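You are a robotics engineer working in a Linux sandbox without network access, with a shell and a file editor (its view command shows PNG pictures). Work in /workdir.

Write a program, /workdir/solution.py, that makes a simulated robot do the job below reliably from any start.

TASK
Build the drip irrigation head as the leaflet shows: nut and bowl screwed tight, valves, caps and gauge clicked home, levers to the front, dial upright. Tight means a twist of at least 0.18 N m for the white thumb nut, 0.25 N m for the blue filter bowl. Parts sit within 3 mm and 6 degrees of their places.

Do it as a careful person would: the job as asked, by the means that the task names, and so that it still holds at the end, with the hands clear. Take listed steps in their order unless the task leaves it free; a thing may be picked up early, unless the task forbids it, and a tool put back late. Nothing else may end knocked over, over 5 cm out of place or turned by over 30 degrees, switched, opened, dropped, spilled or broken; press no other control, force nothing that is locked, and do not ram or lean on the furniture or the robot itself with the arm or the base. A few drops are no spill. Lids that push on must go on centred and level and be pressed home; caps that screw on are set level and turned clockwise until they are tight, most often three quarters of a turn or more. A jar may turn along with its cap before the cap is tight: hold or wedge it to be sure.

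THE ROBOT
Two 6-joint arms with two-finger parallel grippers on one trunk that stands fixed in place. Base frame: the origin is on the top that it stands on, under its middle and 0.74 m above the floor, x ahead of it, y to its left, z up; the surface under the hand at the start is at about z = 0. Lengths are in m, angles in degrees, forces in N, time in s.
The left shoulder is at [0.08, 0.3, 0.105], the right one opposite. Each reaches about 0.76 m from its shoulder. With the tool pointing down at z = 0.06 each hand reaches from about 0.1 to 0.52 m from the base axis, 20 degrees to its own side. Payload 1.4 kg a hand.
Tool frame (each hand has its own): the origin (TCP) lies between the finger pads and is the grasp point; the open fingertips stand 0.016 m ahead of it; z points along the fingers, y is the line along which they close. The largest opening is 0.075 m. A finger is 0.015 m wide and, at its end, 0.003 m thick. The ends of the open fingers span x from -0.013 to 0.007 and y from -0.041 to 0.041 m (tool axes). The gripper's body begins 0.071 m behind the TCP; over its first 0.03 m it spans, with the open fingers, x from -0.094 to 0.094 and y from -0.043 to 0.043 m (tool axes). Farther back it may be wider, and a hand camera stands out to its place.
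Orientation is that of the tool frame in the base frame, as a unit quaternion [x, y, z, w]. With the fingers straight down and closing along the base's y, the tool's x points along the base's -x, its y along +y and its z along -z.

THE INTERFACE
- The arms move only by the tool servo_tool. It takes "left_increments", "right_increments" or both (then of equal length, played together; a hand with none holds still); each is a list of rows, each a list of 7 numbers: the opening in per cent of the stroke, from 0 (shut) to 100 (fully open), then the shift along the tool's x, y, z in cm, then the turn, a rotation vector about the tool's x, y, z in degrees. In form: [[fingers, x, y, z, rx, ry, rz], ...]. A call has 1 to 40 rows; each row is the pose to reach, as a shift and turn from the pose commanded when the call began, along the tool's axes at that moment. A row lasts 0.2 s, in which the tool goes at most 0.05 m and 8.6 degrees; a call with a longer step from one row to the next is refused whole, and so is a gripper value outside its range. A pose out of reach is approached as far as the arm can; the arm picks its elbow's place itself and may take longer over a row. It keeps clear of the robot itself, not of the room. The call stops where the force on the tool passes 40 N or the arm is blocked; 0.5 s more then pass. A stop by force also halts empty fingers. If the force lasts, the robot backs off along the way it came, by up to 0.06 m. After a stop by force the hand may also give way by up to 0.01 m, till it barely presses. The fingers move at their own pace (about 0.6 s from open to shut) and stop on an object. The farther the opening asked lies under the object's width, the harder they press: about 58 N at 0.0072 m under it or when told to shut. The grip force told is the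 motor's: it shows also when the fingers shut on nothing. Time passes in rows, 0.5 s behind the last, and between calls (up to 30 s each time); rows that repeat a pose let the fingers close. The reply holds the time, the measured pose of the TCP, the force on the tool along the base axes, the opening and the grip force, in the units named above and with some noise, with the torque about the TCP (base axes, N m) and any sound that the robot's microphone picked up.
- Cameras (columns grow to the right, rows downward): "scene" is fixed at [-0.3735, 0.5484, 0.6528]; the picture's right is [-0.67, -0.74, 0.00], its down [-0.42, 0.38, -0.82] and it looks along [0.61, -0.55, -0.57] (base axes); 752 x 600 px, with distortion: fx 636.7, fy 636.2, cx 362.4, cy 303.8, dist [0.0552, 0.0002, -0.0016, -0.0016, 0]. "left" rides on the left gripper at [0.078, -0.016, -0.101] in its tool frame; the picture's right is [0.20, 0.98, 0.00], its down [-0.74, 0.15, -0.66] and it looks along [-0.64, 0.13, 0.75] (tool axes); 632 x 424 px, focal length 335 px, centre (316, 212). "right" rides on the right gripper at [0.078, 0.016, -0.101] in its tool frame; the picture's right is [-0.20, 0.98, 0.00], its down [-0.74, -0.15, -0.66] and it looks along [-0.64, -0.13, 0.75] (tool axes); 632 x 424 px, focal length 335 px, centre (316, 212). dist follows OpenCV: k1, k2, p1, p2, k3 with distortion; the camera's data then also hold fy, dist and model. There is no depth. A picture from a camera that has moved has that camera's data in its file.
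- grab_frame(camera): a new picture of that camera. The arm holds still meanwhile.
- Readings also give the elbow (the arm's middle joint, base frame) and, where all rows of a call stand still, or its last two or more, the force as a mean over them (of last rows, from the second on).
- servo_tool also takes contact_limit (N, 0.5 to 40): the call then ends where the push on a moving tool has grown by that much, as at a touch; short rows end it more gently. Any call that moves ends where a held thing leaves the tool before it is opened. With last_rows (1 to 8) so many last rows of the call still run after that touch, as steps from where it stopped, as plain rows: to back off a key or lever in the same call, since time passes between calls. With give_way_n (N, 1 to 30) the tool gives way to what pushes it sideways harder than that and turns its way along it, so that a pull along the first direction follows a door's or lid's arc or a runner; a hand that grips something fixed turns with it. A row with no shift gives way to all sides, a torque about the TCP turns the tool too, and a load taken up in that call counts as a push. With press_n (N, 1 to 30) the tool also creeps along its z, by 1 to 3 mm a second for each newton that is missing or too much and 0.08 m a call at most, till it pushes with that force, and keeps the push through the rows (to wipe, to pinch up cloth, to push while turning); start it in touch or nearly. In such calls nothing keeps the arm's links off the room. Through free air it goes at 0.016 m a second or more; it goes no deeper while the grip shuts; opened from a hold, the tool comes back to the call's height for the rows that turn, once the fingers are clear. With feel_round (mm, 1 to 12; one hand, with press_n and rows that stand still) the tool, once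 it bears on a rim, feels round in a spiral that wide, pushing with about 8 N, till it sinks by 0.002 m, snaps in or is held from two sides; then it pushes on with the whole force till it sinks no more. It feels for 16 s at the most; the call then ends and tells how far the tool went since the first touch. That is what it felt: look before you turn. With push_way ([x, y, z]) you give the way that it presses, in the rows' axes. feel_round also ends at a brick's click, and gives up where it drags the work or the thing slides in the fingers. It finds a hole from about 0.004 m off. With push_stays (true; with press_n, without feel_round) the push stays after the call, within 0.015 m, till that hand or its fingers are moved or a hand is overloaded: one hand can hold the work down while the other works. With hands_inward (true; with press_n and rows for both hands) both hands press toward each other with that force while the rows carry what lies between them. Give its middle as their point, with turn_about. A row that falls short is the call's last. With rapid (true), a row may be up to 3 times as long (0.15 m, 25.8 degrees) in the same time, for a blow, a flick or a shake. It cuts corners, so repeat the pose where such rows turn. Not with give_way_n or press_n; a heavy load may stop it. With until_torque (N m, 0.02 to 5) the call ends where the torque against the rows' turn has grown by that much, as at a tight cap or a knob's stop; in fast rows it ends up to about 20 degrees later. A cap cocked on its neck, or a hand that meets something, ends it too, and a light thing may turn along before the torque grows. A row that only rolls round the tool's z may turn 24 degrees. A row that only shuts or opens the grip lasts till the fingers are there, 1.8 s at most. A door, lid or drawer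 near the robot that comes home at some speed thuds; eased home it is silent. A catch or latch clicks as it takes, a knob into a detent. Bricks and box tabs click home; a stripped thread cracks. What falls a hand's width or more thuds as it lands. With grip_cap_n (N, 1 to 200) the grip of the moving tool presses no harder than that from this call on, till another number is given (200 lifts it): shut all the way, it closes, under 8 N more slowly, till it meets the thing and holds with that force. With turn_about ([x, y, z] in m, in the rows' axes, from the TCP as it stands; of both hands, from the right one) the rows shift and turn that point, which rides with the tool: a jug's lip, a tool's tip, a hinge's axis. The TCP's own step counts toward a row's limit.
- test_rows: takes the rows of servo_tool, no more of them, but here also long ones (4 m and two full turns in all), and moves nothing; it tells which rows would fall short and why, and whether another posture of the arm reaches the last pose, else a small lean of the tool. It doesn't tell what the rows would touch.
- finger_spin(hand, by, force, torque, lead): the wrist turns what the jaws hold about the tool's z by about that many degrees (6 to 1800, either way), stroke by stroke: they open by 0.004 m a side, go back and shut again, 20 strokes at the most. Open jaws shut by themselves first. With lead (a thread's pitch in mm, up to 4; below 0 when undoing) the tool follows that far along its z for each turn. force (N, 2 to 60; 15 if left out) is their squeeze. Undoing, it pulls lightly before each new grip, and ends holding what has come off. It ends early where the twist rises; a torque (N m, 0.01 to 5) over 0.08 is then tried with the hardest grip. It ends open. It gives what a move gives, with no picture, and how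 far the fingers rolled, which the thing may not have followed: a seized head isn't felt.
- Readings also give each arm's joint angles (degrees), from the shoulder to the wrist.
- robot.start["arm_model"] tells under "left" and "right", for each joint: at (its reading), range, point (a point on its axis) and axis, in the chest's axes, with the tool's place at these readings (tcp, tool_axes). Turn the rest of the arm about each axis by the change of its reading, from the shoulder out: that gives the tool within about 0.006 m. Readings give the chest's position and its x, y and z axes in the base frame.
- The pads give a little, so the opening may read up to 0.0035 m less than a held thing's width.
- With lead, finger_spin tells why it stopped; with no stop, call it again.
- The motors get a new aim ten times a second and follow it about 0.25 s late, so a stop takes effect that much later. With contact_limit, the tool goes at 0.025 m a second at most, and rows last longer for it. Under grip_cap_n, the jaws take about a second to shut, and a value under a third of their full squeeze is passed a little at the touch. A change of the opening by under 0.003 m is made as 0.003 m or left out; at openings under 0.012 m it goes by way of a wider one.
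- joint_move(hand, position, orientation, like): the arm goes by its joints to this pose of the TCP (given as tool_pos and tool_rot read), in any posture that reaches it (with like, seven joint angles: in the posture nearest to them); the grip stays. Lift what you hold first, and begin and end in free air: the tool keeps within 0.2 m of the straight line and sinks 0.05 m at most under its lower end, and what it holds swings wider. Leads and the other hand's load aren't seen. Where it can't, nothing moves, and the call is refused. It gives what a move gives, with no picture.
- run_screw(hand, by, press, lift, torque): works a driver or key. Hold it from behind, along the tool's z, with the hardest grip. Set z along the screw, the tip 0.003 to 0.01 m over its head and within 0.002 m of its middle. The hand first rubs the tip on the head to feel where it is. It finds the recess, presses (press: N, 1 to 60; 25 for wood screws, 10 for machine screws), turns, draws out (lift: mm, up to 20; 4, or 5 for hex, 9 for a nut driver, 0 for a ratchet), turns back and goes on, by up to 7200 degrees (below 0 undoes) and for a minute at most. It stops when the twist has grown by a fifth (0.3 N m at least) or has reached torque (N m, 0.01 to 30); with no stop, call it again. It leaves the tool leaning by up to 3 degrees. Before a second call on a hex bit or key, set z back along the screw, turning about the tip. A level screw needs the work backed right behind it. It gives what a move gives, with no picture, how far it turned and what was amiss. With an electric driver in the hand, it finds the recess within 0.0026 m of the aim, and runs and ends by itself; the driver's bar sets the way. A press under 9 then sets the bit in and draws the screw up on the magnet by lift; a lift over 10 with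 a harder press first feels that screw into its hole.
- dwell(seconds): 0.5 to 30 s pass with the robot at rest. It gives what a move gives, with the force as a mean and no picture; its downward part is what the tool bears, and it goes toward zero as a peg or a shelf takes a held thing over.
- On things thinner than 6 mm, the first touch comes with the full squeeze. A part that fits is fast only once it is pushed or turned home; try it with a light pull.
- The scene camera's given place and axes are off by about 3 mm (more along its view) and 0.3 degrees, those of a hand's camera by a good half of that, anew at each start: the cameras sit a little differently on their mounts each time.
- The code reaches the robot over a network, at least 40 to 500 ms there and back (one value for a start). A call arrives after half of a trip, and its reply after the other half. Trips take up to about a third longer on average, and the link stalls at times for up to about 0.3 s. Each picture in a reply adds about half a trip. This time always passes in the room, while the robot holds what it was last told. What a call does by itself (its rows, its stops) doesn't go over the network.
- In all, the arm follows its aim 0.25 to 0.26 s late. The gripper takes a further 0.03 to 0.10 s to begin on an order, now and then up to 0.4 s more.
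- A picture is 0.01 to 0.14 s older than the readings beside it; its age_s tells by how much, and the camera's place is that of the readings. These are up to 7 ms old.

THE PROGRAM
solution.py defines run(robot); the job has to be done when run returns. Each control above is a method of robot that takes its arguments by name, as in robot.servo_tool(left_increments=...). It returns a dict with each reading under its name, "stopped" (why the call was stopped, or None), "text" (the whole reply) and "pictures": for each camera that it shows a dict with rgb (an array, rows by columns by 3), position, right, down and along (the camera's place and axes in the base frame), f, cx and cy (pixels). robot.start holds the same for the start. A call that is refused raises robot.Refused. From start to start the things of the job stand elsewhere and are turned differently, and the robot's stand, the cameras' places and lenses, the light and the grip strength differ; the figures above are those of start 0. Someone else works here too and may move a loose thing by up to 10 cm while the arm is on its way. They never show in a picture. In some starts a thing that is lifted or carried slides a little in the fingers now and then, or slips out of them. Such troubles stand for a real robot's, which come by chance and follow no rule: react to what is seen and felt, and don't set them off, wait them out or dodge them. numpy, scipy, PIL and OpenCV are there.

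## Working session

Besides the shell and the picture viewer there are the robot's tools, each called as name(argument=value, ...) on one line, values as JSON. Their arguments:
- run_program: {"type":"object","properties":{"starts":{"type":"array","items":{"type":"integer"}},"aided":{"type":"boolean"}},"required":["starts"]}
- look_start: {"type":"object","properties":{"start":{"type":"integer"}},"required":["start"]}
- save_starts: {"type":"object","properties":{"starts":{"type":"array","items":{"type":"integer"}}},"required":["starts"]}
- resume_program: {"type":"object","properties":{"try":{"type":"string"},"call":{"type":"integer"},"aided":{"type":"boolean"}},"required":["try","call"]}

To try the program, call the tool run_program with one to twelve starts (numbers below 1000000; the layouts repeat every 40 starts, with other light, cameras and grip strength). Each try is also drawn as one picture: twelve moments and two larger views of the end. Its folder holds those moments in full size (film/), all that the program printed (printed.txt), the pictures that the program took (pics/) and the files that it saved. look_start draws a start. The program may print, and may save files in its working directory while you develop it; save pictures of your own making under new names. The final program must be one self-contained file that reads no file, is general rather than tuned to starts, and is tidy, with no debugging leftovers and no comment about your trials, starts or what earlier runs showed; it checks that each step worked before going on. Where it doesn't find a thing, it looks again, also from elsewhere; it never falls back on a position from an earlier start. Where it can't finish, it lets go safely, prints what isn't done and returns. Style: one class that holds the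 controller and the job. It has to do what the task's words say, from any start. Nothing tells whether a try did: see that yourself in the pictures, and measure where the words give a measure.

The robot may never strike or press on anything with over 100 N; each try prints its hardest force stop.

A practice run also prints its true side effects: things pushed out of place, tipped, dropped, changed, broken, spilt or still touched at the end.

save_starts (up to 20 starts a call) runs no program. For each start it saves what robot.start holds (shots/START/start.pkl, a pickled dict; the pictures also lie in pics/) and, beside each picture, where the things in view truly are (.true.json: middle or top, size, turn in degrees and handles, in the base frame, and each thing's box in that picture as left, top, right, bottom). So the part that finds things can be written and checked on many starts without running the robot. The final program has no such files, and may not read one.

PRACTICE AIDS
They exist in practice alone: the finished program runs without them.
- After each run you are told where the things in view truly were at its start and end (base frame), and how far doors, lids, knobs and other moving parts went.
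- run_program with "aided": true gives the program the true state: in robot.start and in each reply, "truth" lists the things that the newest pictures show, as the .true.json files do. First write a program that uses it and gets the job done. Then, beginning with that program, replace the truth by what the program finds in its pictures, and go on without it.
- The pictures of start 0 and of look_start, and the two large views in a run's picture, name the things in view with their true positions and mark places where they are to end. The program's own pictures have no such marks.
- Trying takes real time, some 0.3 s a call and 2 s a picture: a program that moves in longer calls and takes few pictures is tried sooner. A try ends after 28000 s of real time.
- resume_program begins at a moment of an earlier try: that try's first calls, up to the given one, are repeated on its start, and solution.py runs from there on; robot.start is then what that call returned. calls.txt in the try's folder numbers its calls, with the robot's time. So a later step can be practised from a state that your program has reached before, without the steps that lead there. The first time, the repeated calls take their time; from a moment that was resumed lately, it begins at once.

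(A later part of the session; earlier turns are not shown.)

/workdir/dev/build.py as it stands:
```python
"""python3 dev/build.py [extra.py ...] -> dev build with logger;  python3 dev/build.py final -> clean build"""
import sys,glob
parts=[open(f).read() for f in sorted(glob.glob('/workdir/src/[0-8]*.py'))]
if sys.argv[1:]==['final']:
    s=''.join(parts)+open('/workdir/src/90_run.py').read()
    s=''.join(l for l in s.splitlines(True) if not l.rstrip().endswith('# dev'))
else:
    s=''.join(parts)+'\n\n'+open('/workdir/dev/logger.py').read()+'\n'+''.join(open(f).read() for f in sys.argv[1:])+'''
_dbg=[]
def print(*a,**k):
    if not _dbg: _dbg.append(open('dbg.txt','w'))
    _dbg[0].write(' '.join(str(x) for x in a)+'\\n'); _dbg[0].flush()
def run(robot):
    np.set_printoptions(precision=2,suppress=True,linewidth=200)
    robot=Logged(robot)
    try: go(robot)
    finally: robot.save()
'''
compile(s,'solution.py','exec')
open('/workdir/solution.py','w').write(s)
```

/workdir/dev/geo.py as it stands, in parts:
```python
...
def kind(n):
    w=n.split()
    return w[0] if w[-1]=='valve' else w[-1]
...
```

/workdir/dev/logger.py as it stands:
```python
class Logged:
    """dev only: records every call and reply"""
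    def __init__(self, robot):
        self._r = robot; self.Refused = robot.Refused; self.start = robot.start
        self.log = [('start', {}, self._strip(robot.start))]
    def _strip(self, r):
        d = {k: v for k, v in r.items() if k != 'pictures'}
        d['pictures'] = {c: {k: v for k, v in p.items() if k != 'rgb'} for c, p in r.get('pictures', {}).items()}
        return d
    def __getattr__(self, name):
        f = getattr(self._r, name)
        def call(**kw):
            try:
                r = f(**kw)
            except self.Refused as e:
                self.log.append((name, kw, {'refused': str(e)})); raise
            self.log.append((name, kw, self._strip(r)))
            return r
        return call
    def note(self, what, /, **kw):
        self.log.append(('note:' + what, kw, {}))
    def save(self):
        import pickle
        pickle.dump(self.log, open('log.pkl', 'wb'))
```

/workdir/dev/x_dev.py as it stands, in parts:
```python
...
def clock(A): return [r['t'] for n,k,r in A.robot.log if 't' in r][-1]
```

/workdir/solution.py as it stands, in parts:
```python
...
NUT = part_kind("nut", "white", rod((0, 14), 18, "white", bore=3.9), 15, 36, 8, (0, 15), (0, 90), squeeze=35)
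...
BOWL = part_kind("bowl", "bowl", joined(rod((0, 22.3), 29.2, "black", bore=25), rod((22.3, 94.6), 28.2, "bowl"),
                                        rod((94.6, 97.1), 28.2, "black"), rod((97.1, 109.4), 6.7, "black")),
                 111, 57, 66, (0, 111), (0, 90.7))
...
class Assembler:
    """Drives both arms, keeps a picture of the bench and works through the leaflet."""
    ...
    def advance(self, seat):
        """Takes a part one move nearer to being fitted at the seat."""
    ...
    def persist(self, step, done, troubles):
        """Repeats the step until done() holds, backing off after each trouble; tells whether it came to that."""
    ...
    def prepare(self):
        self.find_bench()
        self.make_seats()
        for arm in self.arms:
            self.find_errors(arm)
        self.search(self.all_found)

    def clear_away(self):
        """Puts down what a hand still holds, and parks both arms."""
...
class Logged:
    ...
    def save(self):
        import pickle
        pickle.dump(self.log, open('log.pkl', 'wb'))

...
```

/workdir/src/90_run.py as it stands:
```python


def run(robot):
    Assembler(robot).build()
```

run_program(starts=[84,90,93,95,97,99,100,102,103,107,108,118], aided=true)

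```text
start 84: the program crashed; ended at 0 s after 0 calls; force stops 0; side effects: none; picture: runs/029_start84/film.png
truly, at the start (base frame, m): red sealing ring middle [0.25, 0.22, 0.015], turned -90.0 degrees; orange filter pack middle [0.127, 0.158, 0.007], turned -79.0 degrees; orange filter pack middle [0.165, 0.0, 0.007], turned 5.0 degrees; orange filter pack middle [0.48, -0.088, 0.007], turned 102.0 degrees; orange filter pack middle [0.081, 0.006, 0.007], turned 175.0 degrees; white thumb nut middle [0.329, 0.253, 0.008], turned -165.0 degrees; blue filter bowl middle [0.51, 0.308, 0.029], turned 145.0 degrees; pressure gauge middle [0.398, -0.037, 0.024], turned -1.0 degrees; red valve middle [0.392, -0.325, 0.042], turned -90.0 degrees; black outlet head middle [0.154, -0.358, 0.016], turned -115.0 degrees; blue valve middle [0.392, -0.195, 0.042], turned -90.0 degrees; black outlet head middle [0.253, -0.457, 0.016], turned -69.0 degrees; yellow valve middle [0.392, -0.39, 0.042], turned -90.0 degrees; black outlet head middle [0.301, -0.335, 0.016], turned -72.0 degrees; green valve middle [0.392, -0.26, 0.042], turned -90.0 degrees; black outlet head middle [0.331, -0.393, 0.016], turned -61.0 degrees
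truly, at the end (base frame, m): red sealing ring middle [0.25, 0.22, 0.015], turned -90.0 degrees; orange filter pack middle [0.127, 0.158, 0.007], turned -79.0 degrees; orange filter pack middle [0.165, 0.0, 0.007], turned 5.0 degrees; orange filter pack middle [0.48, -0.088, 0.007], turned 102.0 degrees; orange filter pack middle [0.081, 0.006, 0.007], turned 175.0 degrees; white thumb nut middle [0.329, 0.253, 0.008], turned -165.0 degrees; blue filter bowl middle [0.51, 0.308, 0.029], turned 145.0 degrees; pressure gauge middle [0.398, -0.037, 0.024], turned -1.0 degrees; red valve middle [0.392, -0.325, 0.042], turned -90.0 degrees; black outlet head middle [0.154, -0.358, 0.016], turned -115.0 degrees; blue valve middle [0.392, -0.195, 0.042], turned -90.0 degrees; black outlet head middle [0.253, -0.457, 0.016], turned -69.0 degrees; yellow valve middle [0.392, -0.39, 0.042], turned -90.0 degrees; black outlet head middle [0.301, -0.335, 0.016], turned -72.0 degrees; green valve middle [0.392, -0.26, 0.042], turned -90.0 degrees; black outlet head middle [0.331, -0.393, 0.016], turned -61.0 degrees
Traceback (most recent call last):
  File "solution.py", line 2298, in run
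    try: go(robot)
         ^^
NameError: name 'go' is not defined

start 90: the program crashed; ended at 0 s after 0 calls; force stops 0; side effects: none; picture: runs/029_start90/film.png
truly, at the start (base frame, m): red sealing ring middle [0.25, 0.12, 0.015], turned -90.0 degrees; orange filter pack middle [0.434, -0.035, 0.007], turned 10.0 degrees; orange filter pack middle [0.124, 0.1, 0.007], turned 125.0 degrees; orange filter pack middle [0.502, -0.005, 0.007], turned -30.0 degrees; orange filter pack middle [0.241, 0.3, 0.007], turned 175.0 degrees; white thumb nut middle [0.242, 0.223, 0.008], turned -20.0 degrees; blue filter bowl middle [0.476, 0.143, 0.029], turned 149.0 degrees; small white cap middle [0.356, -0.068, 0.009], turned -15.0 degrees; pressure gauge middle [0.385, -0.1, 0.022], turned -140.0 degrees; red valve middle [0.392, -0.425, 0.042], turned -90.0 degrees; black outlet head middle [0.24, -0.43, 0.016], turned -108.0 degrees; blue valve middle [0.392, -0.295, 0.042], turned -90.0 degrees; black outlet head middle [0.154, -0.422, 0.013], turned 37.0 degrees; yellow valve middle [0.392, -0.49, 0.042], turned -90.0 degrees; black outlet head middle [0.187, -0.337, 0.016], turned -106.0 degrees; green valve middle [0.392, -0.36, 0.042], turned -90.0 degrees
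truly, at the end (base frame, m): red sealing ring middle [0.25, 0.12, 0.015], turned -90.0 degrees; orange filter pack middle [0.434, -0.035, 0.007], turned 10.0 degrees; orange filter pack middle [0.124, 0.1, 0.007], turned 125.0 degrees; orange filter pack middle [0.502, -0.005, 0.007], turned -30.0 degrees; orange filter pack middle [0.241, 0.3, 0.007], turned 175.0 degrees; white thumb nut middle [0.242, 0.223, 0.008], turned -20.0 degrees; blue filter bowl middle [0.476, 0.143, 0.029], turned 149.0 degrees; small white cap middle [0.356, -0.068, 0.009], turned -15.0 degrees; pressure gauge middle [0.385, -0.1, 0.022], turned -140.0 degrees; red valve middle [0.392, -0.425, 0.042], turned -90.0 degrees; black outlet head middle [0.24, -0.43, 0.016], turned -108.0 degrees; blue valve middle [0.392, -0.295, 0.042], turned -90.0 degrees; black outlet head middle [0.154, -0.422, 0.013], turned 37.0 degrees; yellow valve middle [0.392, -0.49, 0.042], turned -90.0 degrees; black outlet head middle [0.187, -0.337, 0.016], turned -106.0 degrees; green valve middle [0.392, -0.36, 0.042], turned -90.0 degrees
Traceback (most recent call last):
  File "solution.py", line 2298, in run
    try: go(robot)
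         ^^
NameError: name 'go' is not defined

start 93: the program crashed; ended at 0 s after 0 calls; force stops 0; side effects: none; picture: runs/029_start93/film.png
truly, at the start (base frame, m): red sealing ring middle [0.2, 0.47, 0.015], turned -90.0 degrees; orange filter pack middle [0.435, 0.453, 0.007], turned 19.0 degrees; orange filter pack middle [0.055, 0.438, 0.007], turned 135.0 degrees; orange filter pack middle [0.493, 0.305, 0.007], turned -81.0 degrees; orange filter pack middle [0.344, 0.599, 0.007], turned 124.0 degrees; white thumb nut middle [0.282, 0.474, 0.008], turned -85.0 degrees; blue filter bowl middle [0.347, 0.366, 0.056], turned -105.0 degrees; small white cap middle [0.323, 0.218, 0.009], turned 136.0 degrees; pressure gauge middle [0.35, 0.135, 0.03], turned -90.0 degrees; red valve middle [0.342, -0.075, 0.042], turned -90.0 degrees; black outlet head middle [0.142, -0.082, 0.016], turned -82.0 degrees; blue valve middle [0.342, 0.055, 0.042], turned -90.0 degrees; black outlet head middle [0.064, -0.063, 0.016], turned -126.0 degrees; black outlet head middle [0.128, 0.008, 0.016], turned -80.0 degrees; green valve middle [0.342, -0.01, 0.042], turned -90.0 degrees; black outlet head middle [0.168, -0.16, 0.016], turned -55.0 degrees
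truly, at the end (base frame, m): red sealing ring middle [0.2, 0.47, 0.015], turned -90.0 degrees; orange filter pack middle [0.435, 0.453, 0.007], turned 19.0 degrees; orange filter pack middle [0.055, 0.438, 0.007], turned 135.0 degrees; orange filter pack middle [0.493, 0.305, 0.007], turned -81.0 degrees; orange filter pack middle [0.344, 0.599, 0.007], turned 124.0 degrees; white thumb nut middle [0.282, 0.474, 0.008], turned -85.0 degrees; blue filter bowl middle [0.347, 0.366, 0.056], turned -105.0 degrees; small white cap middle [0.323, 0.218, 0.009], turned 136.0 degrees; pressure gauge middle [0.35, 0.135, 0.03], turned -90.0 degrees; red valve middle [0.342, -0.075, 0.042], turned -90.0 degrees; black outlet head middle [0.142, -0.082, 0.016], turned -82.0 degrees; blue valve middle [0.342, 0.055, 0.042], turned -90.0 degrees; black outlet head middle [0.064, -0.063, 0.016], turned -126.0 degrees; black outlet head middle [0.128, 0.008, 0.016], turned -80.0 degrees; green valve middle [0.342, -0.01, 0.042], turned -90.0 degrees; black outlet head middle [0.168, -0.16, 0.016], turned -55.0 degrees
Traceback (most recent call last):
  File "solution.py", line 2298, in run
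    try: go(robot)
         ^^
NameError: name 'go' is not defined

start 95: the program crashed; ended at 0 s after 0 calls; force stops 0; side effects: none; picture: runs/029_start95/film.png
truly, at the start (base frame, m): red sealing ring middle [0.25, 0.52, 0.015], turned -90.0 degrees; orange filter pack middle [0.489, 0.688, 0.007], turned -79.0 degrees; orange filter pack middle [0.162, 0.281, 0.007], turned 175.0 degrees; orange filter pack middle [0.388, 0.349, 0.007], turned -31.0 degrees; blue filter bowl middle [0.416, 0.541, 0.029], turned -175.0 degrees; small white cap middle [0.345, 0.284, 0.009], turned -96.0 degrees; pressure gauge middle [0.441, 0.216, 0.017], turned 113.0 degrees; red valve middle [0.392, -0.025, 0.042], turned -90.0 degrees; black outlet head middle [0.134, -0.017, 0.013], turned 25.0 degrees; blue valve middle [0.392, 0.105, 0.042], turned -90.0 degrees; black outlet head middle [0.179, -0.108, 0.016], turned -83.0 degrees; yellow valve middle [0.392, -0.09, 0.042], turned -90.0 degrees; black outlet head middle [0.198, -0.028, 0.016], turned -95.0 degrees; green valve middle [0.392, 0.04, 0.042], turned -90.0 degrees; black outlet head middle [0.289, -0.13, 0.013], turned -123.0 degrees; drip manifold middle [0.27, 0.23, 0.07], turned -90.0 degrees
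truly, at the end (base frame, m): red sealing ring middle [0.25, 0.52, 0.015], turned -90.0 degrees; orange filter pack middle [0.489, 0.688, 0.007], turned -79.0 degrees; orange filter pack middle [0.162, 0.281, 0.007], turned 175.0 degrees; orange filter pack middle [0.388, 0.349, 0.007], turned -31.0 degrees; blue filter bowl middle [0.416, 0.541, 0.029], turned -175.0 degrees; small white cap middle [0.345, 0.284, 0.009], turned -96.0 degrees; pressure gauge middle [0.441, 0.216, 0.017], turned 113.0 degrees; red valve middle [0.392, -0.025, 0.042], turned -90.0 degrees; black outlet head middle [0.134, -0.017, 0.013], turned 25.0 degrees; blue valve middle [0.392, 0.105, 0.042], turned -90.0 degrees; black outlet head middle [0.179, -0.108, 0.016], turned -83.0 degrees; yellow valve middle [0.392, -0.09, 0.042], turned -90.0 degrees; black outlet head middle [0.198, -0.028, 0.016], turned -95.0 degrees; green valve middle [0.392, 0.04, 0.042], turned -90.0 degrees; black outlet head middle [0.289, -0.13, 0.013], turned -123.0 degrees; drip manifold middle [0.27, 0.23, 0.07], turned -90.0 degrees
Traceback (most recent call last):
  File "solution.py", line 2298, in run
    try: go(robot)
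         ^^
NameError: name 'go' is not defined

start 97: the program crashed; ended at 0 s after 0 calls; force stops 0; side effects: none; picture: runs/029_start97/film.png
truly, at the start (base frame, m): red sealing ring middle [0.25, 0.32, 0.015], turned -90.0 degrees; orange filter pack middle [0.121, 0.212, 0.007], turned 105.0 degrees; orange filter pack middle [0.337, 0.469, 0.007], turned 73.0 degrees; orange filter pack middle [0.177, 0.032, 0.007], turned 71.0 degrees; orange filter pack middle [0.226, 0.461, 0.007], turned 119.0 degrees; white thumb nut middle [0.382, 0.353, 0.008], turned 56.0 degrees; blue filter bowl middle [0.465, 0.207, 0.029], turned -60.0 degrees; small white cap middle [0.428, 0.099, 0.009], turned -115.0 degrees; pressure gauge middle [0.454, 0.037, 0.022], turned 158.0 degrees; red valve middle [0.392, -0.225, 0.042], turned -90.0 degrees; black outlet head middle [0.252, -0.22, 0.016], turned -90.0 degrees; blue valve middle [0.392, -0.095, 0.042], turned -90.0 degrees; black outlet head middle [0.295, -0.369, 0.013], turned -117.0 degrees; yellow valve middle [0.392, -0.29, 0.042], turned -90.0 degrees; black outlet head middle [0.229, -0.281, 0.016], turned -111.0 degrees; green valve middle [0.392, -0.16, 0.042], turned -90.0 degrees
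truly, at the end (base frame, m): red sealing ring middle [0.25, 0.32, 0.015], turned -90.0 degrees; orange filter pack middle [0.121, 0.212, 0.007], turned 105.0 degrees; orange filter pack middle [0.337, 0.469, 0.007], turned 73.0 degrees; orange filter pack middle [0.177, 0.032, 0.007], turned 71.0 degrees; orange filter pack middle [0.226, 0.461, 0.007], turned 119.0 degrees; white thumb nut middle [0.382, 0.353, 0.008], turned 56.0 degrees; blue filter bowl middle [0.465, 0.207, 0.029], turned -60.0 degrees; small white cap middle [0.428, 0.099, 0.009], turned -115.0 degrees; pressure gauge middle [0.454, 0.037, 0.022], turned 158.0 degrees; red valve middle [0.392, -0.225, 0.042], turned -90.0 degrees; black outlet head middle [0.252, -0.22, 0.016], turned -90.0 degrees; blue valve middle [0.392, -0.095, 0.042], turned -90.0 degrees; black outlet head middle [0.295, -0.369, 0.013], turned -117.0 degrees; yellow valve middle [0.392, -0.29, 0.042], turned -90.0 degrees; black outlet head middle [0.229, -0.281, 0.016], turned -111.0 degrees; green valve middle [0.392, -0.16, 0.042], turned -90.0 degrees
Traceback (most recent call last):
  File "solution.py", line 2298, in run
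    try: go(robot)
         ^^
NameError: name 'go' is not defined

start 99: the program crashed; ended at 0 s after 0 calls; force stops 0; side effects: none; picture: runs/029_start99/film.png
truly, at the start (base frame, m): red sealing ring middle [0.25, 0.52, 0.015], turned -90.0 degrees; orange filter pack middle [0.573, 0.539, 0.007], turned 173.0 degrees; orange filter pack middle [0.436, 0.336, 0.007], turned -159.0 degrees; orange filter pack middle [0.325, 0.636, 0.007], turned -85.0 degrees; blue filter bowl middle [0.426, 0.47, 0.056], turned -112.0 degrees; small white cap middle [0.359, 0.287, 0.009], turned 63.0 degrees; pressure gauge middle [0.374, 0.228, 0.017], turned 85.0 degrees; red valve middle [0.392, -0.025, 0.042], turned -90.0 degrees; black outlet head middle [0.099, 0.021, 0.016], turned -104.0 degrees; blue valve middle [0.392, 0.105, 0.042], turned -90.0 degrees; black outlet head middle [0.214, -0.094, 0.013], turned 17.0 degrees; yellow valve middle [0.337, -0.116, 0.01], turned -72.0 degrees; black outlet head middle [0.331, -0.045, 0.016], turned -122.0 degrees; green valve middle [0.392, 0.04, 0.042], turned -90.0 degrees; black outlet head middle [0.251, -0.036, 0.016], turned -101.0 degrees; drip manifold middle [0.27, 0.23, 0.07], turned -90.0 degrees
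truly, at the end (base frame, m): red sealing ring middle [0.25, 0.52, 0.015], turned -90.0 degrees; orange filter pack middle [0.573, 0.539, 0.007], turned 173.0 degrees; orange filter pack middle [0.436, 0.336, 0.007], turned -159.0 degrees; orange filter pack middle [0.325, 0.636, 0.007], turned -85.0 degrees; blue filter bowl middle [0.426, 0.47, 0.056], turned -112.0 degrees; small white cap middle [0.359, 0.287, 0.009], turned 63.0 degrees; pressure gauge middle [0.374, 0.228, 0.017], turned 85.0 degrees; red valve middle [0.392, -0.025, 0.042], turned -90.0 degrees; black outlet head middle [0.099, 0.021, 0.016], turned -104.0 degrees; blue valve middle [0.392, 0.105, 0.042], turned -90.0 degrees; black outlet head middle [0.214, -0.094, 0.013], turned 17.0 degrees; yellow valve middle [0.337, -0.116, 0.01], turned -72.0 degrees; black outlet head middle [0.331, -0.045, 0.016], turned -122.0 degrees; green valve middle [0.392, 0.04, 0.042], turned -90.0 degrees; black outlet head middle [0.251, -0.036, 0.016], turned -101.0 degrees; drip manifold middle [0.27, 0.23, 0.07], turned -90.0 degrees
Traceback (most recent call last):
  File "solution.py", line 2298, in run
    try: go(robot)
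         ^^
NameError: name 'go' is not defined

start 100: the program crashed; ended at 0 s after 0 calls; force stops 0; side effects: none; picture: runs/029_start100/film.png
truly, at the start (base frame, m): red sealing ring middle [0.2, 0.57, 0.015], turned -90.0 degrees; orange filter pack middle [0.485, 0.52, 0.007], turned 171.0 degrees; orange filter pack middle [0.035, 0.446, 0.007], turned 119.0 degrees; orange filter pack middle [0.352, 0.573, 0.007], turned -161.0 degrees; orange filter pack middle [0.066, 0.61, 0.007], turned -49.0 degrees; white thumb nut middle [0.209, 0.703, 0.008], turned -112.0 degrees; blue filter bowl middle [0.35, 0.445, 0.029], turned 75.0 degrees; small white cap middle [0.352, 0.355, 0.009], turned 11.0 degrees; pressure gauge middle [0.35, 0.235, 0.03], turned -90.0 degrees; red valve middle [0.342, 0.025, 0.042], turned -90.0 degrees; black outlet head middle [0.057, 0.15, 0.013], turned -58.0 degrees; blue valve middle [0.342, 0.155, 0.042], turned -90.0 degrees; black outlet head middle [0.105, -0.027, 0.013], turned -52.0 degrees; yellow valve middle [0.342, -0.04, 0.042], turned -90.0 degrees; black outlet head middle [0.29, -0.007, 0.016], turned -54.0 degrees; green valve middle [0.342, 0.09, 0.042], turned -90.0 degrees
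truly, at the end (base frame, m): red sealing ring middle [0.2, 0.57, 0.015], turned -90.0 degrees; orange filter pack middle [0.485, 0.52, 0.007], turned 171.0 degrees; orange filter pack middle [0.035, 0.446, 0.007], turned 119.0 degrees; orange filter pack middle [0.352, 0.573, 0.007], turned -161.0 degrees; orange filter pack middle [0.066, 0.61, 0.007], turned -49.0 degrees; white thumb nut middle [0.209, 0.703, 0.008], turned -112.0 degrees; blue filter bowl middle [0.35, 0.445, 0.029], turned 75.0 degrees; small white cap middle [0.352, 0.355, 0.009], turned 11.0 degrees; pressure gauge middle [0.35, 0.235, 0.03], turned -90.0 degrees; red valve middle [0.342, 0.025, 0.042], turned -90.0 degrees; black outlet head middle [0.057, 0.15, 0.013], turned -58.0 degrees; blue valve middle [0.342, 0.155, 0.042], turned -90.0 degrees; black outlet head middle [0.105, -0.027, 0.013], turned -52.0 degrees; yellow valve middle [0.342, -0.04, 0.042], turned -90.0 degrees; black outlet head middle [0.29, -0.007, 0.016], turned -54.0 degrees; green valve middle [0.342, 0.09, 0.042], turned -90.0 degrees
Traceback (most recent call last):
  File "solution.py", line 2298, in run
    try: go(robot)
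         ^^
NameError: name 'go' is not defined

start 102: the program crashed; ended at 0 s after 0 calls; force stops 0; side effects: none; picture: runs/029_start102/film.png
truly, at the start (base frame, m): red sealing ring middle [0.25, 0.32, 0.015], turned -90.0 degrees; orange filter pack middle [0.592, 0.232, 0.007], turned 19.0 degrees; orange filter pack middle [0.476, 0.399, 0.007], turned 99.0 degrees; orange filter pack middle [0.24, 0.417, 0.007], turned -116.0 degrees; white thumb nut middle [0.309, 0.445, 0.008], turned 37.0 degrees; blue filter bowl middle [0.399, 0.249, 0.029], turned 69.0 degrees; small white cap middle [0.419, 0.084, 0.009], turned -72.0 degrees; pressure gauge middle [0.4, -0.015, 0.03], turned -90.0 degrees; red valve middle [0.392, -0.225, 0.042], turned -90.0 degrees; black outlet head middle [0.152, -0.28, 0.013], turned -153.0 degrees; blue valve middle [0.392, -0.095, 0.042], turned -90.0 degrees; black outlet head middle [0.227, -0.349, 0.013], turned -143.0 degrees; yellow valve middle [0.392, -0.29, 0.042], turned -90.0 degrees; black outlet head middle [0.269, -0.247, 0.016], turned -116.0 degrees; green valve middle [0.392, -0.16, 0.042], turned -90.0 degrees; black outlet head middle [0.288, -0.298, 0.016], turned -94.0 degrees
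truly, at the end (base frame, m): red sealing ring middle [0.25, 0.32, 0.015], turned -90.0 degrees; orange filter pack middle [0.592, 0.232, 0.007], turned 19.0 degrees; orange filter pack middle [0.476, 0.399, 0.007], turned 99.0 degrees; orange filter pack middle [0.24, 0.417, 0.007], turned -116.0 degrees; white thumb nut middle [0.309, 0.445, 0.008], turned 37.0 degrees; blue filter bowl middle [0.399, 0.249, 0.029], turned 69.0 degrees; small white cap middle [0.419, 0.084, 0.009], turned -72.0 degrees; pressure gauge middle [0.4, -0.015, 0.03], turned -90.0 degrees; red valve middle [0.392, -0.225, 0.042], turned -90.0 degrees; black outlet head middle [0.152, -0.28, 0.013], turned -153.0 degrees; blue valve middle [0.392, -0.095, 0.042], turned -90.0 degrees; black outlet head middle [0.227, -0.349, 0.013], turned -143.0 degrees; yellow valve middle [0.392, -0.29, 0.042], turned -90.0 degrees; black outlet head middle [0.269, -0.247, 0.016], turned -116.0 degrees; green valve middle [0.392, -0.16, 0.042], turned -90.0 degrees; black outlet head middle [0.288, -0.298, 0.016], turned -94.0 degrees
Traceback (most recent call last):
  File "solution.py", line 2298, in run
    try: go(robot)
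         ^^
NameError: name 'go' is not defined

start 103: the program crashed; ended at 0 s after 0 calls; force stops 0; side effects: none; picture: runs/029_start103/film.png
truly, at the start (base frame, m): red sealing ring middle [0.25, 0.32, 0.015], turned -90.0 degrees; orange filter pack middle [0.448, 0.084, 0.007], turned 44.0 degrees; orange filter pack middle [0.127, 0.11, 0.007], turned 130.0 degrees; orange filter pack middle [0.602, 0.207, 0.007], turned 145.0 degrees; orange filter pack middle [0.534, 0.411, 0.007], turned 121.0 degrees; white thumb nut middle [0.428, 0.339, 0.008], turned -81.0 degrees; blue filter bowl middle [0.392, 0.214, 0.056], turned -106.0 degrees; small white cap middle [0.347, 0.105, 0.009], turned -77.0 degrees; pressure gauge middle [0.4, -0.015, 0.03], turned -90.0 degrees; red valve middle [0.392, -0.225, 0.042], turned -90.0 degrees; black outlet head middle [0.158, -0.245, 0.013], turned -18.0 degrees; blue valve middle [0.392, -0.095, 0.042], turned -90.0 degrees; black outlet head middle [0.283, -0.344, 0.016], turned -91.0 degrees; yellow valve middle [0.392, -0.29, 0.042], turned -90.0 degrees; black outlet head middle [0.216, -0.255, 0.013], turned -16.0 degrees; green valve middle [0.392, -0.16, 0.042], turned -90.0 degrees
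truly, at the end (base frame, m): red sealing ring middle [0.25, 0.32, 0.015], turned -90.0 degrees; orange filter pack middle [0.448, 0.084, 0.007], turned 44.0 degrees; orange filter pack middle [0.127, 0.11, 0.007], turned 130.0 degrees; orange filter pack middle [0.602, 0.207, 0.007], turned 145.0 degrees; orange filter pack middle [0.534, 0.411, 0.007], turned 121.0 degrees; white thumb nut middle [0.428, 0.339, 0.008], turned -81.0 degrees; blue filter bowl middle [0.392, 0.214, 0.056], turned -106.0 degrees; small white cap middle [0.347, 0.105, 0.009], turned -77.0 degrees; pressure gauge middle [0.4, -0.015, 0.03], turned -90.0 degrees; red valve middle [0.392, -0.225, 0.042], turned -90.0 degrees; black outlet head middle [0.158, -0.245, 0.013], turned -18.0 degrees; blue valve middle [0.392, -0.095, 0.042], turned -90.0 degrees; black outlet head middle [0.283, -0.344, 0.016], turned -91.0 degrees; yellow valve middle [0.392, -0.29, 0.042], turned -90.0 degrees; black outlet head middle [0.216, -0.255, 0.013], turned -16.0 degrees; green valve middle [0.392, -0.16, 0.042], turned -90.0 degrees
Traceback (most recent call last):
  File "solution.py", line 2298, in run
    try: go(robot)
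         ^^
NameError: name 'go' is not defined

start 107: the program crashed; ended at 0 s after 0 calls; force stops 0; side effects: none; picture: runs/029_start107/film.png
truly, at the start (base frame, m): red sealing ring middle [0.25, 0.32, 0.015], turned -90.0 degrees; orange filter pack middle [0.498, -0.054, 0.007], turned 46.0 degrees; orange filter pack middle [0.346, 0.505, 0.007], turned -150.0 degrees; orange filter pack middle [0.197, 0.429, 0.007], turned 113.0 degrees; orange filter pack middle [0.583, 0.396, 0.007], turned 33.0 degrees; white thumb nut middle [0.342, 0.372, 0.008], turned -55.0 degrees; blue filter bowl middle [0.451, 0.306, 0.029], turned -22.0 degrees; small white cap middle [0.402, 0.175, 0.009], turned -109.0 degrees; pressure gauge middle [0.384, 0.062, 0.022], turned -143.0 degrees; red valve middle [0.392, -0.225, 0.042], turned -90.0 degrees; black outlet head middle [0.166, -0.14, 0.016], turned -85.0 degrees; blue valve middle [0.392, -0.095, 0.042], turned -90.0 degrees; black outlet head middle [0.112, -0.184, 0.016], turned -70.0 degrees; yellow valve middle [0.392, -0.29, 0.042], turned -90.0 degrees; black outlet head middle [0.28, -0.247, 0.016], turned -117.0 degrees; green valve middle [0.345, -0.157, 0.01], turned -84.0 degrees
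truly, at the end (base frame, m): red sealing ring middle [0.25, 0.32, 0.015], turned -90.0 degrees; orange filter pack middle [0.498, -0.054, 0.007], turned 46.0 degrees; orange filter pack middle [0.346, 0.505, 0.007], turned -150.0 degrees; orange filter pack middle [0.197, 0.429, 0.007], turned 113.0 degrees; orange filter pack middle [0.583, 0.396, 0.007], turned 33.0 degrees; white thumb nut middle [0.342, 0.372, 0.008], turned -55.0 degrees; blue filter bowl middle [0.451, 0.306, 0.029], turned -22.0 degrees; small white cap middle [0.402, 0.175, 0.009], turned -109.0 degrees; pressure gauge middle [0.384, 0.062, 0.022], turned -143.0 degrees; red valve middle [0.392, -0.225, 0.042], turned -90.0 degrees; black outlet head middle [0.166, -0.14, 0.016], turned -85.0 degrees; blue valve middle [0.392, -0.095, 0.042], turned -90.0 degrees; black outlet head middle [0.112, -0.184, 0.016], turned -70.0 degrees; yellow valve middle [0.392, -0.29, 0.042], turned -90.0 degrees; black outlet head middle [0.28, -0.247, 0.016], turned -117.0 degrees; green valve middle [0.345, -0.157, 0.01], turned -84.0 degrees
Traceback (most recent call last):
  File "solution.py", line 2298, in run
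    try: go(robot)
         ^^
NameError: name 'go' is not defined

start 108: the program crashed; ended at 0 s after 0 calls; force stops 0; side effects: none; picture: runs/029_start108/film.png
truly, at the start (base frame, m): red sealing ring middle [0.25, 0.22, 0.015], turned -90.0 degrees; orange filter pack middle [0.163, -0.012, 0.007], turned 67.0 degrees; orange filter pack middle [0.439, 0.048, 0.007], turned -36.0 degrees; orange filter pack middle [0.473, -0.058, 0.007], turned 9.0 degrees; orange filter pack middle [0.368, 0.148, 0.007], turned -11.0 degrees; white thumb nut middle [0.28, 0.323, 0.008], turned -68.0 degrees; blue filter bowl middle [0.516, 0.199, 0.029], turned -91.0 degrees; small white cap middle [0.36, -0.024, 0.009], turned -84.0 degrees; pressure gauge middle [0.4, -0.115, 0.03], turned -90.0 degrees; red valve middle [0.392, -0.325, 0.042], turned -90.0 degrees; black outlet head middle [0.143, -0.333, 0.013], turned -139.0 degrees; blue valve middle [0.392, -0.195, 0.042], turned -90.0 degrees; black outlet head middle [0.156, -0.416, 0.016], turned -60.0 degrees; yellow valve middle [0.392, -0.39, 0.042], turned -90.0 degrees; black outlet head middle [0.336, -0.344, 0.016], turned -97.0 degrees; green valve middle [0.392, -0.26, 0.042], turned -90.0 degrees
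truly, at the end (base frame, m): red sealing ring middle [0.25, 0.22, 0.015], turned -90.0 degrees; orange filter pack middle [0.163, -0.012, 0.007], turned 67.0 degrees; orange filter pack middle [0.439, 0.048, 0.007], turned -36.0 degrees; orange filter pack middle [0.473, -0.058, 0.007], turned 9.0 degrees; orange filter pack middle [0.368, 0.148, 0.007], turned -11.0 degrees; white thumb nut middle [0.28, 0.323, 0.008], turned -68.0 degrees; blue filter bowl middle [0.516, 0.199, 0.029], turned -91.0 degrees; small white cap middle [0.36, -0.024, 0.009], turned -84.0 degrees; pressure gauge middle [0.4, -0.115, 0.03], turned -90.0 degrees; red valve middle [0.392, -0.325, 0.042], turned -90.0 degrees; black outlet head middle [0.143, -0.333, 0.013], turned -139.0 degrees; blue valve middle [0.392, -0.195, 0.042], turned -90.0 degrees; black outlet head middle [0.156, -0.416, 0.016], turned -60.0 degrees; yellow valve middle [0.392, -0.39, 0.042], turned -90.0 degrees; black outlet head middle [0.336, -0.344, 0.016], turned -97.0 degrees; green valve middle [0.392, -0.26, 0.042], turned -90.0 degrees
Traceback (most recent call last):
  File "solution.py", line 2298, in run
    try: go(robot)
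         ^^
NameError: name 'go' is not defined

start 118: the program crashed; ended at 0 s after 0 calls; force stops 0; side effects: none; picture: runs/029_start118/film.png
truly, at the start (base frame, m): red sealing ring middle [0.25, 0.22, 0.015], turned -90.0 degrees; orange filter pack middle [0.112, 0.114, 0.007], turned -90.0 degrees; orange filter pack middle [0.259, 0.338, 0.007], turned -165.0 degrees; orange filter pack middle [0.335, 0.434, 0.007], turned -98.0 degrees; white thumb nut middle [0.358, 0.25, 0.008], turned 117.0 degrees; blue filter bowl middle [0.46, 0.139, 0.029], turned 12.0 degrees; red valve middle [0.392, -0.325, 0.042], turned -90.0 degrees; black outlet head middle [0.148, -0.284, 0.013], turned 97.0 degrees; blue valve middle [0.392, -0.195, 0.042], turned -90.0 degrees; black outlet head middle [0.189, -0.376, 0.016], turned -117.0 degrees; yellow valve middle [0.392, -0.39, 0.042], turned -90.0 degrees; black outlet head middle [0.221, -0.329, 0.016], turned -85.0 degrees; green valve middle [0.392, -0.26, 0.042], turned -90.0 degrees; black outlet head middle [0.172, -0.434, 0.013], turned -38.0 degrees; leaflet middle [0.623, -0.18, 0.133], turned -91.0 degrees; drip manifold middle [0.27, -0.07, 0.07], turned -90.0 degrees
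truly, at the end (base frame, m): red sealing ring middle [0.25, 0.22, 0.015], turned -90.0 degrees; orange filter pack middle [0.112, 0.114, 0.007], turned -90.0 degrees; orange filter pack middle [0.259, 0.338, 0.007], turned -165.0 degrees; orange filter pack middle [0.335, 0.434, 0.007], turned -98.0 degrees; white thumb nut middle [0.358, 0.25, 0.008], turned 117.0 degrees; blue filter bowl middle [0.46, 0.139, 0.029], turned 12.0 degrees; red valve middle [0.392, -0.325, 0.042], turned -90.0 degrees; black outlet head middle [0.148, -0.284, 0.013], turned 97.0 degrees; blue valve middle [0.392, -0.195, 0.042], turned -90.0 degrees; black outlet head middle [0.189, -0.376, 0.016], turned -117.0 degrees; yellow valve middle [0.392, -0.39, 0.042], turned -90.0 degrees; black outlet head middle [0.221, -0.329, 0.016], turned -85.0 degrees; green valve middle [0.392, -0.26, 0.042], turned -90.0 degrees; black outlet head middle [0.172, -0.434, 0.013], turned -38.0 degrees; leaflet middle [0.623, -0.18, 0.133], turned -91.0 degrees; drip manifold middle [0.27, -0.07, 0.07], turned -90.0 degrees
Traceback (most recent call last):
  File "solution.py", line 2298, in run
    try: go(robot)
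         ^^
NameError: name 'go' is not defined
```

```bash
cd /workdir && cat > dev/e13.py <<'EOF'
def go(robot):
    import time; t0=time.process_time(); w0=time.time()
    A=Assembler(robot)
    class Out(Exception): pass
    read=A.read
    def capped(reply):
        if reply.get('t',0)>CAP_T: raise Out()
        return read(reply)
    A.read=capped
    try:
        A.prepare(); print('prepared',clock(A),[p.kind.name for p in A.parts])
        for seat in A.seats:
            print('==',seat.kind.name,'t %.0f cpu %.0f wall %.0f'%(clock(A),time.process_time()-t0,time.time()-w0))
            t1=clock(A); A.failed,A.places_used,A.last_seen=[],[],None
            if not A.persist(lambda:A.advance(seat),lambda:seat.done or clock(A)-t1>(520 if seat.thread else 330),5) or not seat.done:
                print('GAVE UP',seat.kind.name); A.clear_away()
                if seat.kind in (NUT,BOWL) or A.busy.load is not None: break
                seat.done=True
            robot.save()
        print('== end t %.0f cpu %.0f wall %.0f'%(clock(A),time.process_time()-t0,time.time()-w0))
        A.clear_away()
    except Out: print('OUT OF TIME')
    except Exception:
        import traceback; print('CRASH',traceback.format_exc())
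CAP_T=2400
EOF
python3 dev/build.py dev/x_dev.py dev/e13.py; python3 dev/names.py | grep undefined; wc -l solution.py src/*; cat dev/x_dev.py
```

```text
  2323 solution.py
   102 src/00_head.py
   185 src/10_models.py
   278 src/20_vision.py
    73 src/25_find.py
   240 src/26_parts.py
   227 src/30_arm.py
   557 src/40_job.py
   155 src/50_plan.py
   425 src/60_do.py
     4 src/90_run.py
  4569 total
KIND_OF={'ring':RING,'pack':PACK,'nut':NUT,'cap':CAP,'bowl':BOWL,'gauge':GAUGE,'head':HEAD}
def kind_of(t):
    w=t['name'].split(); return VALVES[w[0]] if w[-1]=='valve' else KIND_OF.get(w[-1])
def true_origin(A):
    c=[t for t in A.robot.start['truth'] if 'ring' in t['name']]
    if c: return np.array([c[0]['centre'][0]+0.02,c[0]['centre'][1]-0.29,0])
    if not hasattr(A,'origin0'):
        c=[t for t in (A.truth or []) if 'ring' in t['name']]
        if not c: return A.bench[:3,3]
        A.origin0=np.array([c[0]['centre'][0]+0.02,c[0]['centre'][1]-0.29,0])
    return A.origin0
def versus(A,kind,p):
    if not A.truth or not A.robot.start.get('truth'): return ''
    c=[t for t in A.truth if kind_of(t) is kind]
    if not c: return '| -'
    mid=apply(pose(true_origin(A))@inverse(A.bench)@p,kind.middle+[-0.008*kind.lever,0,0])
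    t=min(c,key=lambda t:length(mid-t['centre']))
    return '| T d=%s yaw %.0f tilt %.0f z %.0f'%(((t['centre']-mid)/MM).round(0),t['yaw'],t['tilt'],t['foot_top_z'][0]/MM)
def clock(A): return [r['t'] for n,k,r in A.robot.log if 't' in r][-1]
```

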